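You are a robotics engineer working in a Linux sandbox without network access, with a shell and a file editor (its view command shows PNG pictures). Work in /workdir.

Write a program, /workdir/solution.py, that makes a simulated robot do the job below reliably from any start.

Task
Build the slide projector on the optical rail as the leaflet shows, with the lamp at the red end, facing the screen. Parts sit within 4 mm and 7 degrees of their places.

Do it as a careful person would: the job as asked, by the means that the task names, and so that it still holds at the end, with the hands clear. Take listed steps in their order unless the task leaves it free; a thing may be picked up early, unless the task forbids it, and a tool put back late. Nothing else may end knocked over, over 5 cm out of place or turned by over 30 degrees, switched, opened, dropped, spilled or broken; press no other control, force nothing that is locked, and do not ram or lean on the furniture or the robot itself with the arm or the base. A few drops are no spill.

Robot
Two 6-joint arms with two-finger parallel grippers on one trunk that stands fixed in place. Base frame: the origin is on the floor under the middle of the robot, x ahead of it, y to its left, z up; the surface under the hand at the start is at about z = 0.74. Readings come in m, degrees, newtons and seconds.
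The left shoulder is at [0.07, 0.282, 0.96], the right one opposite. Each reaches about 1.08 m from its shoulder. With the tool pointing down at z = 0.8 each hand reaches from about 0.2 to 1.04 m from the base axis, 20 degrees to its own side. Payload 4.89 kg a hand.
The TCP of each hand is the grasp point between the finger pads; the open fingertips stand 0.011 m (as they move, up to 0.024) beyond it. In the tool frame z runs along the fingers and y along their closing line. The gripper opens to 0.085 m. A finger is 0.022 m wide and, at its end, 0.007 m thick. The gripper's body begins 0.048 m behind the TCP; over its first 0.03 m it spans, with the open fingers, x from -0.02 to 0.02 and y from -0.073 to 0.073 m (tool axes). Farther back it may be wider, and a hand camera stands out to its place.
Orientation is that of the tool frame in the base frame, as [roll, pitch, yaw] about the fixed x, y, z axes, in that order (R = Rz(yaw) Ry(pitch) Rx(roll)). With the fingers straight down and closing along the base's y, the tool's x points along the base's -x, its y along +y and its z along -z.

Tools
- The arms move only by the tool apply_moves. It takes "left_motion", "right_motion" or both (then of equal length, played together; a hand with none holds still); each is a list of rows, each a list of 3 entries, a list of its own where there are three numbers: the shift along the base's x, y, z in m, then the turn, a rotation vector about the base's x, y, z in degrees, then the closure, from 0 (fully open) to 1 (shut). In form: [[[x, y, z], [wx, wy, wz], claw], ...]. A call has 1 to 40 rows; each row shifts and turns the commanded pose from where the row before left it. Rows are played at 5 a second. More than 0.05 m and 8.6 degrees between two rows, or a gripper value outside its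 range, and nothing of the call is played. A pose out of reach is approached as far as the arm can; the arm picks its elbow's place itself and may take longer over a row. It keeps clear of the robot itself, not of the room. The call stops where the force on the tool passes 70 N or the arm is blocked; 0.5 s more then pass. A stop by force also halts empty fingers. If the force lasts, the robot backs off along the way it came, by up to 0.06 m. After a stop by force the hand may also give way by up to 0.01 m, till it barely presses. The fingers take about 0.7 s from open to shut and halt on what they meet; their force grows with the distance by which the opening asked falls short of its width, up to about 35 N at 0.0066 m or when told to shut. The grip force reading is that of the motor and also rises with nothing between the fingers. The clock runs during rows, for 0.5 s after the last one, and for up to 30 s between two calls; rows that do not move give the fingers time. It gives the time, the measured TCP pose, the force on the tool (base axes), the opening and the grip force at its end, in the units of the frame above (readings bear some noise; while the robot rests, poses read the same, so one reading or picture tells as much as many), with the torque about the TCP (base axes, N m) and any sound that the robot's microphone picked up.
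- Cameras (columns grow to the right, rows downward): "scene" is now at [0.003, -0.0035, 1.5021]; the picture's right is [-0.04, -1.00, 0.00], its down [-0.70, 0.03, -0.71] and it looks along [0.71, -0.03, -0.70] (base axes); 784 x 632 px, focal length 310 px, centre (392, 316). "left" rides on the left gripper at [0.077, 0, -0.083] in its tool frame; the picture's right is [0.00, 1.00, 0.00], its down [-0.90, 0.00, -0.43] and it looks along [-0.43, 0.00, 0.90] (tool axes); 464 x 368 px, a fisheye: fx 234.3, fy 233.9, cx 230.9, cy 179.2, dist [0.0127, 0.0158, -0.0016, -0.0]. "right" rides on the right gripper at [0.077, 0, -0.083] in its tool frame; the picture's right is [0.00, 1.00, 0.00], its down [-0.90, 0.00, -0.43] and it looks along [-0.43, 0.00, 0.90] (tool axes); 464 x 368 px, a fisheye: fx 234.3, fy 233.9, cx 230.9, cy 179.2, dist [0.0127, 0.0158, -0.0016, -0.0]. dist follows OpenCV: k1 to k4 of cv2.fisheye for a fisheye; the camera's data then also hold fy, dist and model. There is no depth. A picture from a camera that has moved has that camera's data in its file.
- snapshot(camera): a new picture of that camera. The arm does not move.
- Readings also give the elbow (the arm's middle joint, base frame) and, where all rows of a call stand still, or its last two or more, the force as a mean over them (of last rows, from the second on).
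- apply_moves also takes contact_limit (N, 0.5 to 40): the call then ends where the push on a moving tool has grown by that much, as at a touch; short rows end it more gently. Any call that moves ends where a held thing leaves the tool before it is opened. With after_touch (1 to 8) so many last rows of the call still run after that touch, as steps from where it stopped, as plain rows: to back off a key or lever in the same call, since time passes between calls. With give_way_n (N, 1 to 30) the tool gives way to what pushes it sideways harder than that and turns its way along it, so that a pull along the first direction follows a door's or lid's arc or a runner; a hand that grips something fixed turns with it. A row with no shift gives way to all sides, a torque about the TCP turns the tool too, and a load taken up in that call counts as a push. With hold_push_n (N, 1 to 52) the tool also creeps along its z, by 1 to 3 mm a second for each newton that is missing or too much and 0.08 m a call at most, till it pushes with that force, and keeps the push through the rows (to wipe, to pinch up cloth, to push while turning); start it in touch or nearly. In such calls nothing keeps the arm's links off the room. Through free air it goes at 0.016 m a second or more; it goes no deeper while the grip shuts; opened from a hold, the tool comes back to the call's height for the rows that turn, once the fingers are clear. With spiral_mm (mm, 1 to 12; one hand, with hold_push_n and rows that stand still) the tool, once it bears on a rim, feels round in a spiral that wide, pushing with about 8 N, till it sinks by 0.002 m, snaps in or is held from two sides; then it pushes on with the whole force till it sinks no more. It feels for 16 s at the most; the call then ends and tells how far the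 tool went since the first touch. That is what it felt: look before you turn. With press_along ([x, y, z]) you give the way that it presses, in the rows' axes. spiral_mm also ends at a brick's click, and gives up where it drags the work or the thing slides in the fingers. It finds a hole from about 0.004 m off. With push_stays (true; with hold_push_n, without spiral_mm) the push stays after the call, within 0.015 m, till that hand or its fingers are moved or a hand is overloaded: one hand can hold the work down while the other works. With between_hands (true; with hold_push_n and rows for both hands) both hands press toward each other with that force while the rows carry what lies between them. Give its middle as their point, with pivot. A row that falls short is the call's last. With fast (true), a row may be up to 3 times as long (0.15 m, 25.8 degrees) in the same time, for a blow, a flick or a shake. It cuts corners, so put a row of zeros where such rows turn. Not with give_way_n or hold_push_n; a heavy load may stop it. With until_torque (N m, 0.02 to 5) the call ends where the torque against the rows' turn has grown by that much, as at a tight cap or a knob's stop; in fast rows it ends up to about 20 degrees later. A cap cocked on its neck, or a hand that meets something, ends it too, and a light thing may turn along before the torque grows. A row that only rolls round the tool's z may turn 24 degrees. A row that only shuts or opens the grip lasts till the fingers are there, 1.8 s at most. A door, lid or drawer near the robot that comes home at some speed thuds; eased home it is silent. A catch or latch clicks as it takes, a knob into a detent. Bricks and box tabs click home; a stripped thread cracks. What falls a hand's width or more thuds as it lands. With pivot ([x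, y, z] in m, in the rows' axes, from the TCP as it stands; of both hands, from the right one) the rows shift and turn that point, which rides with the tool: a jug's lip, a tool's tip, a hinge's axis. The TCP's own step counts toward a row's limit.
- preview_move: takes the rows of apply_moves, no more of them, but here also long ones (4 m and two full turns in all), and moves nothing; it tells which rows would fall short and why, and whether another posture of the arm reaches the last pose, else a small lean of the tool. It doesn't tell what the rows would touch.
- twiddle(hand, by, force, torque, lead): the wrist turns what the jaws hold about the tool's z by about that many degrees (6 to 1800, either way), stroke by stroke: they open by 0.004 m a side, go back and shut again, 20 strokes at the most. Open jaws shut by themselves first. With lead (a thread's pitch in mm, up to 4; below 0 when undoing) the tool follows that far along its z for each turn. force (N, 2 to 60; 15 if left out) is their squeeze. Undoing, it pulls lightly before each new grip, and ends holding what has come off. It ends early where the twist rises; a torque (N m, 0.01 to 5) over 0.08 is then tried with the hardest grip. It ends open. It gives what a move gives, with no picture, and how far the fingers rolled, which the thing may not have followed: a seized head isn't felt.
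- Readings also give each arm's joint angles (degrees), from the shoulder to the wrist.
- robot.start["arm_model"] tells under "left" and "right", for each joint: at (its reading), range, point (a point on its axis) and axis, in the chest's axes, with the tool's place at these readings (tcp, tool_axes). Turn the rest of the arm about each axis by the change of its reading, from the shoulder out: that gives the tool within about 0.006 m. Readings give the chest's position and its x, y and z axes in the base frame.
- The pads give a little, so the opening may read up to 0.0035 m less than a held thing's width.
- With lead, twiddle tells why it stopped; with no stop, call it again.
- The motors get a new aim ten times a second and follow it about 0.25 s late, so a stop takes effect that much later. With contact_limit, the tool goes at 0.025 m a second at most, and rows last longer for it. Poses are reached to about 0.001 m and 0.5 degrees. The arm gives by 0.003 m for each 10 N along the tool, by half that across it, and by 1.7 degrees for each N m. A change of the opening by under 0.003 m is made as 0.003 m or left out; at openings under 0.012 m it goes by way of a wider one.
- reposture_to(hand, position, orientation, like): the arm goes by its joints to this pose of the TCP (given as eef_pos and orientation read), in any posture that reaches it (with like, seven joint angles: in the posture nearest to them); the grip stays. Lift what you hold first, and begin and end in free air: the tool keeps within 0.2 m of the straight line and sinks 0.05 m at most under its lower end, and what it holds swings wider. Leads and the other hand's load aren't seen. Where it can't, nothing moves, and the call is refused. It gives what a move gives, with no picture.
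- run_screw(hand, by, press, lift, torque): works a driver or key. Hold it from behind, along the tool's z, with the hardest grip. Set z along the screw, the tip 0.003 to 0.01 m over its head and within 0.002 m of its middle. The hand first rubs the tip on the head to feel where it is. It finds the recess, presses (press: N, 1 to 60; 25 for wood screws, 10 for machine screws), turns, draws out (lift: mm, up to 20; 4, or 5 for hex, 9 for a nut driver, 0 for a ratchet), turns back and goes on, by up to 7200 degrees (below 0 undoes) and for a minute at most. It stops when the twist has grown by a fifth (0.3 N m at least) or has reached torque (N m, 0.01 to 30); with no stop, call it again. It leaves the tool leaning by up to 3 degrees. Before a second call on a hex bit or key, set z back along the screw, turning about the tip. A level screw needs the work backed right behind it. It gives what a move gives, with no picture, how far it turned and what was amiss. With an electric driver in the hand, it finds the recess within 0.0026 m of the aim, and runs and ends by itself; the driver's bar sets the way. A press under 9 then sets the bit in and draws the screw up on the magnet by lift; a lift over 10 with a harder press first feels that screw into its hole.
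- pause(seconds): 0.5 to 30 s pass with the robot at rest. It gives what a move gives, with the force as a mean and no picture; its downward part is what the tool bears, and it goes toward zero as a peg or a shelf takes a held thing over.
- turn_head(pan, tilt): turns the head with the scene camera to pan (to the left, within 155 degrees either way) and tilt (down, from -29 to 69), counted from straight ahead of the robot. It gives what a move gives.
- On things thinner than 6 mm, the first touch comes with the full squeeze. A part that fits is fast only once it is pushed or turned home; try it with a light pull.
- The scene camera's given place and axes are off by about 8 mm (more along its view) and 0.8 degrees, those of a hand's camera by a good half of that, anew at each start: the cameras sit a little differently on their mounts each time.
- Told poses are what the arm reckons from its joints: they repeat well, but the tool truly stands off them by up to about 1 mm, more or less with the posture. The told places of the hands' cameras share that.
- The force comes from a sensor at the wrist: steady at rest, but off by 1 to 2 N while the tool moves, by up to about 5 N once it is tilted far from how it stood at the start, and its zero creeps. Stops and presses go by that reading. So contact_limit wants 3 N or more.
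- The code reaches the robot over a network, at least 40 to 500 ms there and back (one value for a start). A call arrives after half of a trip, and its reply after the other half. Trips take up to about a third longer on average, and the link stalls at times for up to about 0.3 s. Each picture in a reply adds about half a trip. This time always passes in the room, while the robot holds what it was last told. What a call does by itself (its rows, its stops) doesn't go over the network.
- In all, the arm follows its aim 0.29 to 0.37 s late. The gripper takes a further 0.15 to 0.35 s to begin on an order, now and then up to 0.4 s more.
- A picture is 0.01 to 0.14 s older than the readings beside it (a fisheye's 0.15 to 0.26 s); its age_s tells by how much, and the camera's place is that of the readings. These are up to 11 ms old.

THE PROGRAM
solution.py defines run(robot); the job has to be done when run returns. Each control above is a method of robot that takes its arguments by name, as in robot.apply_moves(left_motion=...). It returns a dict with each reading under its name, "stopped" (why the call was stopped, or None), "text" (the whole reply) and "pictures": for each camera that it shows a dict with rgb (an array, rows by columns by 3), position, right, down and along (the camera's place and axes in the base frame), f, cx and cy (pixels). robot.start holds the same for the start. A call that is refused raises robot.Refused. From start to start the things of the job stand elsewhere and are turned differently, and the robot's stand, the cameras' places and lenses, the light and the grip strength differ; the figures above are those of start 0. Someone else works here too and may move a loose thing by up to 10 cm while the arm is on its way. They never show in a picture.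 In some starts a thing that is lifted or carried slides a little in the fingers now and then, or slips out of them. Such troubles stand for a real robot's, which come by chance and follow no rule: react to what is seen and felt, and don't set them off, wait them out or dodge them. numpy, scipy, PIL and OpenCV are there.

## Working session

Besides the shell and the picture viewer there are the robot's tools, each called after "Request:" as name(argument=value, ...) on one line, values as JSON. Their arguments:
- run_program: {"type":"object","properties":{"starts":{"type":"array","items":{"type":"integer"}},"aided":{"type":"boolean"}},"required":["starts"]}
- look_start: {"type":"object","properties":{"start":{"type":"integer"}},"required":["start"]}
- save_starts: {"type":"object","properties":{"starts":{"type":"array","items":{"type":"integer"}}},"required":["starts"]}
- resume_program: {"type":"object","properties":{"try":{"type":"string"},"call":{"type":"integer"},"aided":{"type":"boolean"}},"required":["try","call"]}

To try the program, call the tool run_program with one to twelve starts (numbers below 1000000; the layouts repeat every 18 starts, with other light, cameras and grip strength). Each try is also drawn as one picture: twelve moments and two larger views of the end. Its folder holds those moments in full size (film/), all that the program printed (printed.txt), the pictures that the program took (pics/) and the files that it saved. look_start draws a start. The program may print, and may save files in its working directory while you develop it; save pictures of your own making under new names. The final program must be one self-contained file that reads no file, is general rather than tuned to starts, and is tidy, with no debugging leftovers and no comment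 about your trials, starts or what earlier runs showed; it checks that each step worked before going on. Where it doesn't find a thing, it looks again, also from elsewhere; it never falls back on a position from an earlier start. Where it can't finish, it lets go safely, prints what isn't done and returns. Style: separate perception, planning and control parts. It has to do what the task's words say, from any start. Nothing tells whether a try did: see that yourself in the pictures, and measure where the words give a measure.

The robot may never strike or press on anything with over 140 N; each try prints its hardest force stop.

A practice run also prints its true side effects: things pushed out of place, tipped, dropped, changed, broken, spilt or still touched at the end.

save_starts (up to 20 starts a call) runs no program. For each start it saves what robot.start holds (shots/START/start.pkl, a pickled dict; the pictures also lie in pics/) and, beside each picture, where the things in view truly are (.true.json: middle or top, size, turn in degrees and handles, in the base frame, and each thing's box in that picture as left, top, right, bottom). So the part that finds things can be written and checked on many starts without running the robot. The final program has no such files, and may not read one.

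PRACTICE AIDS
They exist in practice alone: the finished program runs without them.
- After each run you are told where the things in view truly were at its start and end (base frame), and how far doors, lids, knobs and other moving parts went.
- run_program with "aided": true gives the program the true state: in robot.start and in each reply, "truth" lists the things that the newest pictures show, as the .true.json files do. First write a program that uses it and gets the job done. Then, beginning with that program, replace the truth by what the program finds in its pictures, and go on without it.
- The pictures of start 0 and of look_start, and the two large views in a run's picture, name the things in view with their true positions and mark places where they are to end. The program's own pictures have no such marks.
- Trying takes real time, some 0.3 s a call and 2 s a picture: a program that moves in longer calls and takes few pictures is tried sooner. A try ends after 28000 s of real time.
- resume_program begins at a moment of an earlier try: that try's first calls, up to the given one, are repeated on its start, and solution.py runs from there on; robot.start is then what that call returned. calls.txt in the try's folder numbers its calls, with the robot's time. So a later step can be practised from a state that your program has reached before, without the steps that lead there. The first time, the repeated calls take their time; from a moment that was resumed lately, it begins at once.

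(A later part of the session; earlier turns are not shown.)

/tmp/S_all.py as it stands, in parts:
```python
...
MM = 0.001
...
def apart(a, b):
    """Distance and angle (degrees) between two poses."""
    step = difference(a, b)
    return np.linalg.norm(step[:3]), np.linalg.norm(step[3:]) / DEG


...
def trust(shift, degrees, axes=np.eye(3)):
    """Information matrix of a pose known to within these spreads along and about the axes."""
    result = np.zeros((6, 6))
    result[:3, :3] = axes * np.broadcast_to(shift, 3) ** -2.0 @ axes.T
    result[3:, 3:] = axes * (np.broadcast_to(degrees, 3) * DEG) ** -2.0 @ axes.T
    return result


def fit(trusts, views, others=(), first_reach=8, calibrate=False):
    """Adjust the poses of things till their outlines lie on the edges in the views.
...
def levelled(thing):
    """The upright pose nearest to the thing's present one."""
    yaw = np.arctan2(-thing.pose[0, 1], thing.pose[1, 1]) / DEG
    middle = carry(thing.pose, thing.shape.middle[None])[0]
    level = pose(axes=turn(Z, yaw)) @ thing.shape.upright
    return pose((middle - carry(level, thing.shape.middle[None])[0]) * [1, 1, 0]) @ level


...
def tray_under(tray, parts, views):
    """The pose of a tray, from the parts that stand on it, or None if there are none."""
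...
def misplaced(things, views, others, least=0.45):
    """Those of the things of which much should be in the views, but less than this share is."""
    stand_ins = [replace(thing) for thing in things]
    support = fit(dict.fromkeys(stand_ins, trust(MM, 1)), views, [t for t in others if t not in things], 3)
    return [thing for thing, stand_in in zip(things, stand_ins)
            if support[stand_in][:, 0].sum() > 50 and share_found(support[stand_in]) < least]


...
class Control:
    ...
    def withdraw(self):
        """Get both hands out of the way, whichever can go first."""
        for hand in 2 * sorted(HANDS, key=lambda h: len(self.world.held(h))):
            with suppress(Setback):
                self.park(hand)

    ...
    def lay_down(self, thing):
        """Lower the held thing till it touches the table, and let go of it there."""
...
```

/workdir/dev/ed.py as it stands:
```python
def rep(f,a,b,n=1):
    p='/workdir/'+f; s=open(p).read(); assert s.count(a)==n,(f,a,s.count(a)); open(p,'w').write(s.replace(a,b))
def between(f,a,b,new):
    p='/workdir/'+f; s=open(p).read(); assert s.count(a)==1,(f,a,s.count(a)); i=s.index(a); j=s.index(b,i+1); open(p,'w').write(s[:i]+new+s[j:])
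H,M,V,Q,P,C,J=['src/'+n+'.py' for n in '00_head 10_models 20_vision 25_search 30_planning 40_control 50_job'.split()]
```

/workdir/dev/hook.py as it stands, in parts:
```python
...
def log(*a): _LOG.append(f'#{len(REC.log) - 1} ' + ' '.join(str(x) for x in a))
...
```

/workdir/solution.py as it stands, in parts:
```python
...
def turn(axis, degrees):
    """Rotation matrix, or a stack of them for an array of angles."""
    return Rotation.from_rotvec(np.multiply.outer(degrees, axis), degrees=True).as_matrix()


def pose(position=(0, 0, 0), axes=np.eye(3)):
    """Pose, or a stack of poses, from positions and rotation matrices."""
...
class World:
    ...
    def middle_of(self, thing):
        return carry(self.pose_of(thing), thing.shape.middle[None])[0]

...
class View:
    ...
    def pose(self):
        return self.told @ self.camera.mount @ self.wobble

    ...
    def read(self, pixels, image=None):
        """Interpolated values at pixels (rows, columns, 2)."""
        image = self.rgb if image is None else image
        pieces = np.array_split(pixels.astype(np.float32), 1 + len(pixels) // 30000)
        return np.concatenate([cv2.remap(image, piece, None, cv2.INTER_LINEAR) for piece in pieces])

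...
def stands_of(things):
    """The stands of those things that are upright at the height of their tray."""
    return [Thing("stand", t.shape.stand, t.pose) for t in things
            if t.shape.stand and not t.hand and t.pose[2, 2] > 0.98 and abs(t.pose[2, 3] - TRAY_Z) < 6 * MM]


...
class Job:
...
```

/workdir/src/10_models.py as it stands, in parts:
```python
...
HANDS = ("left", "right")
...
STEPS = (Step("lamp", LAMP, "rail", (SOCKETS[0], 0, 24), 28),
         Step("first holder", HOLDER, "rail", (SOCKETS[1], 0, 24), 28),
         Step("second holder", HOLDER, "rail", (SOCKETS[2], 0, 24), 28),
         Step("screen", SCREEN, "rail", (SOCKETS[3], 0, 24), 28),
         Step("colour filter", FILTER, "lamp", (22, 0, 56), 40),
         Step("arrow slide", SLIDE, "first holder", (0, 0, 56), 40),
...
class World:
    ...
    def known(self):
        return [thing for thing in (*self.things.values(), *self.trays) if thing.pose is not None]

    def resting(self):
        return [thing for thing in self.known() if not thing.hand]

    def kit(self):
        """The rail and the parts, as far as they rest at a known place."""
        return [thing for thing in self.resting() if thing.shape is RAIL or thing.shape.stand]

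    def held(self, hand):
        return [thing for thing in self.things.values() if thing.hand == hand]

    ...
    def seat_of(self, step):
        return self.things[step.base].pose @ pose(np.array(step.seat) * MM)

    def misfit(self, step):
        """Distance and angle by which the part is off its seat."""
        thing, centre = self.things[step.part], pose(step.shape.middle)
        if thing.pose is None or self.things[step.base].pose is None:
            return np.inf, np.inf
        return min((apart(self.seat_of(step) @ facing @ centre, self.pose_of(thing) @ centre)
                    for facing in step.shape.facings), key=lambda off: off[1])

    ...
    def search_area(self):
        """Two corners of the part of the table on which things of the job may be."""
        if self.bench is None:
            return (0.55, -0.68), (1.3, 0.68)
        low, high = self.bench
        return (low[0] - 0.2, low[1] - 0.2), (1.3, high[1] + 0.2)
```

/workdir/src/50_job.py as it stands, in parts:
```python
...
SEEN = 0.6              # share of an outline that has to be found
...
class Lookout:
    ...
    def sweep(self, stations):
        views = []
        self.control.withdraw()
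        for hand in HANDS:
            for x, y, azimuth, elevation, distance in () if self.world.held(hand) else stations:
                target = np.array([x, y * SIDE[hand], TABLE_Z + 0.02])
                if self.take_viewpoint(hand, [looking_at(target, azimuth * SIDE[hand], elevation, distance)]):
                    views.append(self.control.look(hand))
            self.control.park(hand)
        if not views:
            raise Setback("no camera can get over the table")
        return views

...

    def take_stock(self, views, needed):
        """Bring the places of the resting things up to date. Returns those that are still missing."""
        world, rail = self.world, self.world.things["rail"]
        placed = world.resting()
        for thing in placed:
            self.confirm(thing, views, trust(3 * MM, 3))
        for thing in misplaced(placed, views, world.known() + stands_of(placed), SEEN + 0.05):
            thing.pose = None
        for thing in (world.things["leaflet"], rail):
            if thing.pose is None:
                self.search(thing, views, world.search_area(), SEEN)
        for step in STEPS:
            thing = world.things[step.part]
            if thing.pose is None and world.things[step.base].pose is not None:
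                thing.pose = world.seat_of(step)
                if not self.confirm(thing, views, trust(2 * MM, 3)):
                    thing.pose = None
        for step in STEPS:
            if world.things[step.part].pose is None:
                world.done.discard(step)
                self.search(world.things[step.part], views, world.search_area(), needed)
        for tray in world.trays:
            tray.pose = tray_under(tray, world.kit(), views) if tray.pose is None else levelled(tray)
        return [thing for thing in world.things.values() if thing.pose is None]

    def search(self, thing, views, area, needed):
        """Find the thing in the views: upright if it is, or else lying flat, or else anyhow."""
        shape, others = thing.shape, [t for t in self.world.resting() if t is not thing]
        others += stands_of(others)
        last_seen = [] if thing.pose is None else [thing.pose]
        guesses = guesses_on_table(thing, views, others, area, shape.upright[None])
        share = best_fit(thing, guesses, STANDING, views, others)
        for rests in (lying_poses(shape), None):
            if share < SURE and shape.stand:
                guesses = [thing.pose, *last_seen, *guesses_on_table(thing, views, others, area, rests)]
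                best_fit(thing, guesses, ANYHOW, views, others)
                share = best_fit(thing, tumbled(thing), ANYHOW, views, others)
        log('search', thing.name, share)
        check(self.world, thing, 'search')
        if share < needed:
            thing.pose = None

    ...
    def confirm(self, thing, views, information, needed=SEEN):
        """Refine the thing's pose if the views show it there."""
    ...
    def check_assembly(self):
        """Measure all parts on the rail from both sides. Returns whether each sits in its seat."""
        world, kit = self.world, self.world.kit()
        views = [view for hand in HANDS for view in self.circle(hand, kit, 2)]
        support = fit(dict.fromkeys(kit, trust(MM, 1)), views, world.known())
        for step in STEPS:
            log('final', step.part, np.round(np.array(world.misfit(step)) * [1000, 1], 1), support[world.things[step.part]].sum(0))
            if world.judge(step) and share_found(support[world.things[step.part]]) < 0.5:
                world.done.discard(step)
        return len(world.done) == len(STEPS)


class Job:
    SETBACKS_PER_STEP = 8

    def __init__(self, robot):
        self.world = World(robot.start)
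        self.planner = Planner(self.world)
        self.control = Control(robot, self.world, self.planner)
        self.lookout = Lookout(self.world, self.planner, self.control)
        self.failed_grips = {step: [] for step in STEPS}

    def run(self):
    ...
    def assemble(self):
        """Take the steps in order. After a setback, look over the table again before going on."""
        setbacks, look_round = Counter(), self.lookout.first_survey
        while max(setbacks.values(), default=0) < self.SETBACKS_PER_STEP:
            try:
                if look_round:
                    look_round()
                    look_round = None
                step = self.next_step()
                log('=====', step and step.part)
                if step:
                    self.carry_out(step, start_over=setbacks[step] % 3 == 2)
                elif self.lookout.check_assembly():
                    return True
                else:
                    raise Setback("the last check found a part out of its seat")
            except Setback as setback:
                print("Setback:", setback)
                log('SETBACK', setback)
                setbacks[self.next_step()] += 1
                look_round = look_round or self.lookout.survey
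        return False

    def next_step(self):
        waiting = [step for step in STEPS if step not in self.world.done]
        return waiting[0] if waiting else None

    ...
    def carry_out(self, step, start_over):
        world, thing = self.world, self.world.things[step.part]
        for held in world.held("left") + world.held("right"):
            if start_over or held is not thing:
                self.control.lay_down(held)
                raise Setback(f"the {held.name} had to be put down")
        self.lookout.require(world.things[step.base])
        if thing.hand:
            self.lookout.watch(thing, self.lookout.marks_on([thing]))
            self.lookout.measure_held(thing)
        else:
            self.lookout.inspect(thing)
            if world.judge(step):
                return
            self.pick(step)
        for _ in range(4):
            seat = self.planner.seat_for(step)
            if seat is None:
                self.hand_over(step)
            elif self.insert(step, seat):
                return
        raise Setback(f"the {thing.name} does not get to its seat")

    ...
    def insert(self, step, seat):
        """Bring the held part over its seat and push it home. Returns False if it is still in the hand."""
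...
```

```bash
cd /workdir; cat >> dev/hook.py <<'E'

_SHIFTS = []
def _shift(things, about):
    rng = np.random.default_rng(); d = turn(Z, rng.uniform(0, 360)) @ X * rng.uniform(.015, .1)
    T = pose(about + d, turn(Z, rng.uniform(-8, 8))) @ pose(-about)
    for t in things: t.pose = T @ t.pose
    _SHIFTS.append(1); log('INJECT shift', [t.name for t in things], d)
_pick = Job.pick
def _pick2(s, step):
    w = s.world; t = w.things[step.part]; rng = np.random.default_rng()
    if SHIFT and len(_SHIFTS) < 4 and rng.uniform() < (SHIFT / 2 if stands_of([t]) else .6): _shift([t], w.middle_of(t))
    _pick(s, step)
    if SHIFT and len(_SHIFTS) < 4 and rng.uniform() < (.7 if step.part == 'lamp' else SHIFT):
        _shift([w.things['rail']] + [w.things[d.part] for d in w.done], w.middle_of(w.things['rail']))
Job.pick = _pick2
E
cat > dev/build.sh <<'E'
#!/bin/sh
cd /workdir; (cat src/*.py dev/hook.py; echo "DROP = ${1:-0}"; echo "SHIFT = ${2:-0}") > solution.py; python3 -c "import ast;ast.parse(open('solution.py').read())"
E
sh dev/build.sh 0 0.25
```

```text
(no output)
```

Request:
run_program(starts=[109,110,111,112,116,120], aided=true)

```text
start 109: the program ran to its end; ended at 1292 s after 390 calls; force stops 0; side effects: none; picture: runs/016_start109/film.png
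truly, at the start (base frame, m): optical rail middle [0.86, 0.02, 0.766], turned 25.0 degrees; projector lamp middle [0.948, 0.333, 0.771], turned 170.0 degrees; slot holder middle [0.748, 0.34, 0.793], turned -96.0 degrees; slot holder middle [0.888, 0.425, 0.793], turned -96.0 degrees; projection screen middle [0.759, 0.44, 0.807], turned -96.0 degrees; colour filter middle [0.795, -0.259, 0.776], turned -93.0 degrees; arrow slide middle [0.792, -0.324, 0.776], turned -93.0 degrees; mounted lens middle [0.799, -0.194, 0.776], turned -93.0 degrees; optics mount tray middle [0.835, -0.261, 0.751], turned -93.0 degrees; optics post tray middle [0.823, 0.382, 0.753], turned -96.0 degrees
truly, at the end (base frame, m): optical rail middle [0.86, 0.02, 0.766], turned 25.0 degrees; projector lamp middle [0.748, -0.032, 0.815], turned 24.0 degrees; slot holder middle [0.901, 0.038, 0.812], turned -156.0 degrees; slot holder middle [0.828, 0.005, 0.812], turned -155.0 degrees; projection screen middle [0.982, 0.076, 0.826], turned -155.0 degrees; colour filter middle [0.766, -0.024, 0.851], turned -157.0 degrees; arrow slide middle [0.828, 0.005, 0.851], turned 25.0 degrees; mounted lens middle [0.901, 0.039, 0.851], turned -156.0 degrees; empty can middle [0.41, -0.66, 0.957], turned 180.0 degrees; empty can middle [0.495, -0.66, 0.957], turned 180.0 degrees
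truly, parts that move: sandwich press switch turns from -7 (shut) to 7 (open) degrees: -7 at the start, -7 to -7 on the way, -7 at the end; black player clock key slides from 0 (shut) to 3 (open) mm: -0 at the start, -0 to -0 on the way, -0 at the end; clock reset key slides from 0 (shut) to 3 (open) mm: -0 at the start, -0 to -0 on the way, -0 at the end; white player clock key slides from 0 (shut) to 3 (open) mm: -0 at the start, -0 to -0 on the way, -0 at the end
Setback: the lamp is no longer where it was
Setback: the lamp is no longer where it was
Setback: the lamp is no longer where it was
Setback: the first holder is no longer where it was
The projector is built.
calls 391 pics 148 cpu 59 time 1292.0

start 110: the program ran to its end; ended at 1449 s after 526 calls; force stops 0; side effects: none; picture: runs/016_start110/film.png
truly, at the start (base frame, m): optical rail middle [0.92, 0.112, 0.766], turned 169.0 degrees; projector lamp middle [0.934, 0.323, 0.796], turned -88.0 degrees; slot holder middle [0.804, 0.319, 0.793], turned -88.0 degrees; slot holder middle [0.93, 0.425, 0.793], turned -88.0 degrees; projection screen middle [0.8, 0.419, 0.807], turned -88.0 degrees; colour filter middle [0.839, -0.244, 0.776], turned -91.0 degrees; arrow slide middle [0.838, -0.309, 0.776], turned -91.0 degrees; mounted lens middle [0.84, -0.179, 0.776], turned -91.0 degrees; optics post tray middle [0.872, 0.372, 0.753], turned -88.0 degrees
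truly, at the end (base frame, m): optical rail middle [0.92, 0.112, 0.766], turned 169.0 degrees; projector lamp middle [1.041, 0.089, 0.815], turned 168.0 degrees; slot holder middle [0.876, 0.12, 0.812], turned -11.0 degrees; slot holder middle [0.955, 0.105, 0.812], turned 170.0 degrees; projection screen middle [0.788, 0.136, 0.826], turned 169.0 degrees; colour filter middle [1.022, 0.094, 0.851], turned 167.0 degrees; arrow slide middle [0.955, 0.106, 0.851], turned 170.0 degrees; mounted lens middle [0.876, 0.12, 0.851], turned -11.0 degrees; empty can middle [0.46, -0.61, 0.957], turned 180.0 degrees; empty can middle [0.545, -0.61, 0.957], turned 180.0 degrees
truly, parts that move: sandwich press switch turns from -7 (shut) to 7 (open) degrees: -7 at the start, -7 to -7 on the way, -7 at the end; black player clock key slides from 0 (shut) to 3 (open) mm: -0 at the start, -0 to -0 on the way, -0 at the end; clock reset key slides from 0 (shut) to 3 (open) mm: -0 at the start, -0 to -0 on the way, -0 at the end
Setback: the rail is no longer where it was
Setback: the rail is no longer where it was
Setback: the lens is no longer where it was
Setback: the rail is no longer where it was
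Setback: the lens had to be put down
Setback: the last check found a part out of its seat
The projector is built.
calls 527 pics 182 cpu 52 time 1449.2

start 111: the program ran to its end; ended at 1550 s after 537 calls; force stops 0; side effects: none; picture: runs/016_start111/film.png
truly, at the start (base frame, m): optical rail middle [0.894, -0.043, 0.766], turned -53.0 degrees; projector lamp middle [0.943, 0.217, 0.796], turned -89.0 degrees; slot holder middle [0.813, 0.218, 0.793], turned -89.0 degrees; slot holder middle [0.942, 0.319, 0.793], turned -89.0 degrees; projection screen middle [0.812, 0.318, 0.807], turned -89.0 degrees; colour filter middle [0.848, -0.344, 0.776], turned -91.0 degrees; arrow slide middle [0.848, -0.409, 0.776], turned -91.0 degrees; mounted lens middle [0.849, -0.279, 0.776], turned -91.0 degrees; optics post tray middle [0.882, 0.269, 0.753], turned -89.0 degrees
truly, at the end (base frame, m): optical rail middle [0.894, -0.043, 0.766], turned -53.0 degrees; projector lamp middle [0.82, 0.055, 0.815], turned -53.0 degrees; slot holder middle [0.873, -0.015, 0.812], turned -53.0 degrees; slot holder middle [0.921, -0.079, 0.812], turned 127.0 degrees; projection screen middle [0.975, -0.15, 0.826], turned -52.0 degrees; colour filter middle [0.832, 0.04, 0.851], turned -53.0 degrees; arrow slide middle [0.922, -0.079, 0.851], turned -53.0 degrees; mounted lens middle [0.802, -0.08, 0.742], turned 135.0 degrees; empty can middle [0.46, -0.71, 0.957], turned 180.0 degrees; empty can middle [0.545, -0.71, 0.957], turned 180.0 degrees; white player clock key middle [0.545, 0.71, 0.786], slid to -0.0 (shut 0.0, open 0.003)
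truly, parts that move: white player clock key slides from 0 (shut) to 3 (open) mm: -0 at the start, -0 to -0 on the way, -0 at the end; black player clock key slides from 0 (shut) to 3 (open) mm: -0 at the start, -0 to -0 on the way, -0 at the end; clock reset key slides from 0 (shut) to 3 (open) mm: -0 at the start, -0 to -0 on the way, -0 at the end; sandwich press switch turns from -7 (shut) to 7 (open) degrees: -7 at the start, -7 to -7 on the way, -7 at the end
Setback: the rail is no longer where it was
Setback: the rail is no longer where it was
Setback: the rail is no longer where it was
Setback: the rail is no longer where it was
Setback: the lens lay where no grip leads it to its seat
Setback: the lens lay where no grip leads it to its seat
Setback: the right arm stopped on its way: stopped in row 8 (right hand): the force on the tool changed by as much as was asked; the commanded pose now lies on the row's line, as far along as the tool got
Setback: the right arm stopped on its way: stopped in row 9 (right hand): the force on the tool changed by as much as was asked; the commanded pose now lies on the row's line, as far along as the tool got
Setback: the right arm stopped on its way: stopped in row 9 (right hand): the force on the tool changed by as much as was asked; the commanded pose now lies on the row's line, as far along as the tool got
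Setback: the lens had to be put down
Setback: the lens lay where no grip leads it to its seat
Setback: the lens lay where no grip leads it to its seat
Not done, not in place: lens
calls 538 pics 196 cpu 59 time 1549.8

start 112: the program ran to its end; ended at 1282 s after 434 calls; force stops 0; side effects: none; picture: runs/016_start112/film.png
truly, at the start (base frame, m): optical rail middle [0.834, 0.125, 0.766], turned -159.0 degrees; projector lamp middle [0.879, 0.368, 0.796], turned -92.0 degrees; slot holder middle [0.749, 0.374, 0.793], turned -92.0 degrees; slot holder middle [0.882, 0.47, 0.793], turned -92.0 degrees; projection screen middle [0.752, 0.474, 0.807], turned -92.0 degrees; colour filter middle [0.777, -0.304, 0.776], turned -85.0 degrees; arrow slide middle [0.783, -0.369, 0.776], turned -85.0 degrees; mounted lens middle [0.772, -0.24, 0.776], turned -85.0 degrees; optics post tray middle [0.821, 0.422, 0.753], turned -92.0 degrees; optics mount tray middle [0.817, -0.301, 0.751], turned -85.0 degrees
truly, at the end (base frame, m): optical rail middle [0.834, 0.125, 0.766], turned -159.0 degrees; projector lamp middle [0.949, 0.169, 0.815], turned -159.0 degrees; slot holder middle [0.792, 0.108, 0.812], turned -159.0 degrees; slot holder middle [0.867, 0.137, 0.812], turned -158.0 degrees; projection screen middle [0.709, 0.075, 0.826], turned -159.0 degrees; colour filter middle [0.93, 0.162, 0.851], turned 21.0 degrees; arrow slide middle [0.867, 0.138, 0.851], turned 21.0 degrees; mounted lens middle [0.792, 0.108, 0.851], turned -159.0 degrees; empty can middle [0.41, -0.61, 0.957], turned 180.0 degrees; empty can middle [0.495, -0.61, 0.957], turned 180.0 degrees
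truly, parts that move: sandwich press switch turns from -7 (shut) to 7 (open) degrees: -7 at the start, -7 to -7 on the way, -7 at the end; black player clock key slides from 0 (shut) to 3 (open) mm: -0 at the start, -0 to -0 on the way, -0 at the end; clock reset key slides from 0 (shut) to 3 (open) mm: -0 at the start, -0 to -0 on the way, -0 at the end; white player clock key slides from 0 (shut) to 3 (open) mm: -0 at the start, -0 to -0 on the way, -0 at the end
Setback: the lamp is no longer where it was
Setback: the lamp is no longer where it was
Setback: the rail is no longer where it was
Setback: the rail is no longer where it was
Setback: the screen slipped out of the fingers
Setback: the lens slipped out of the fingers
The projector is built.
calls 435 pics 163 cpu 44 time 1281.3

start 116: the program ran to its end; ended at 1086 s after 392 calls; force stops 0; side effects: none; picture: runs/016_start116/film.png
truly, at the start (base frame, m): optical rail middle [0.846, -0.057, 0.766], turned -45.0 degrees; projector lamp middle [0.998, 0.186, 0.774], turned 131.0 degrees; slot holder middle [0.806, 0.21, 0.793], turned -90.0 degrees; slot holder middle [0.936, 0.309, 0.793], turned -90.0 degrees; projection screen middle [0.806, 0.31, 0.807], turned -90.0 degrees; colour filter middle [0.837, -0.386, 0.776], turned -91.0 degrees; arrow slide middle [0.836, -0.451, 0.776], turned -91.0 degrees; mounted lens middle [0.837, -0.321, 0.776], turned -91.0 degrees; white player clock key middle [0.545, 0.66, 0.786], slid to -0.0 (shut 0.0, open 0.003); clock reset key middle [0.6, 0.66, 0.783], slid to -0.0 (shut 0.0, open 0.003); chess clock middle [0.6, 0.66, 0.752], turned 180.0 degrees; black player clock key middle [0.655, 0.66, 0.786], slid to -0.0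 (shut 0.0, open 0.003); optics mount tray middle [0.877, -0.386, 0.751], turned -91.0 degrees
truly, at the end (base frame, m): optical rail middle [0.846, -0.057, 0.766], turned -45.0 degrees; projector lamp middle [0.759, 0.031, 0.815], turned -45.0 degrees; slot holder middle [0.877, -0.089, 0.812], turned 135.0 degrees; slot holder middle [0.821, -0.032, 0.812], turned 135.0 degrees; projection screen middle [0.941, -0.153, 0.826], turned -45.0 degrees; colour filter middle [0.773, 0.016, 0.851], turned -45.0 degrees; arrow slide middle [0.821, -0.032, 0.851], turned -45.0 degrees; mounted lens middle [0.877, -0.089, 0.851], turned -45.0 degrees; empty can middle [0.46, -0.76, 0.957], turned 180.0 degrees; empty can middle [0.545, -0.76, 0.957], turned 180.0 degrees; white player clock key middle [0.545, 0.66, 0.786], slid to -0.0 (shut 0.0, open 0.003); clock reset key middle [0.6, 0.66, 0.783], slid to -0.0 (shut 0.0, open 0.003)
truly, parts that move: white player clock key slides from 0 (shut) to 3 (open) mm: -0 at the start, -0 to -0 on the way, -0 at the end; clock reset key slides from 0 (shut) to 3 (open) mm: -0 at the start, -0 to -0 on the way, -0 at the end; black player clock key slides from 0 (shut) to 3 (open) mm: -0 at the start, -0 to -0 on the way, -0 at the end; sandwich press switch turns from -7 (shut) to 7 (open) degrees: -7 at the start, -7 to -7 on the way, -7 at the end
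Setback: the lamp is no longer where it was
Setback: the lamp is no longer where it was
Setback: the rail is no longer where it was
Setback: the second holder is no longer where it was
The projector is built.
calls 393 pics 146 cpu 58 time 1086.3

start 120: the program ran to its end; ended at 1138 s after 400 calls; force stops 0; side effects: none; picture: runs/016_start120/film.png
truly, at the start (base frame, m): optical rail middle [0.904, 0.097, 0.766], turned 141.0 degrees; projector lamp middle [1.031, 0.408, 0.771], turned -175.0 degrees; slot holder middle [0.822, 0.382, 0.793], turned -89.0 degrees; slot holder middle [0.949, 0.484, 0.793], turned -89.0 degrees; projection screen middle [0.819, 0.481, 0.807], turned -89.0 degrees; colour filter middle [0.845, -0.183, 0.776], turned -93.0 degrees; arrow slide middle [0.841, -0.247, 0.776], turned -93.0 degrees; mounted lens middle [0.848, -0.118, 0.776], turned -93.0 degrees; optics post tray middle [0.89, 0.433, 0.753], turned -89.0 degrees
truly, at the end (base frame, m): optical rail middle [0.904, 0.097, 0.766], turned 141.0 degrees; projector lamp middle [1.0, 0.02, 0.815], turned 141.0 degrees; slot holder middle [0.869, 0.126, 0.812], turned 140.0 degrees; slot holder middle [0.931, 0.075, 0.812], turned 141.0 degrees; projection screen middle [0.799, 0.183, 0.826], turned -39.0 degrees; colour filter middle [0.984, 0.032, 0.851], turned -39.0 degrees; arrow slide middle [0.931, 0.076, 0.851], turned -39.0 degrees; mounted lens middle [0.869, 0.127, 0.851], turned -40.0 degrees; empty can middle [0.46, -0.56, 0.957], turned 180.0 degrees; empty can middle [0.545, -0.56, 0.957], turned 180.0 degrees
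truly, parts that move: sandwich press switch turns from -7 (shut) to 7 (open) degrees: -7 at the start, -7 to -7 on the way, -7 at the end; black player clock key slides from 0 (shut) to 3 (open) mm: -0 at the start, -0 to -0 on the way, -0 at the end; clock reset key slides from 0 (shut) to 3 (open) mm: -0 at the start, -0 to -0 on the way, -0 at the end
Setback: the rail is no longer where it was
Setback: the rail is no longer where it was
Setback: the second holder is no longer where it was
Setback: the lens is no longer where it was
The projector is built.
calls 401 pics 144 cpu 46 time 1137.6
```

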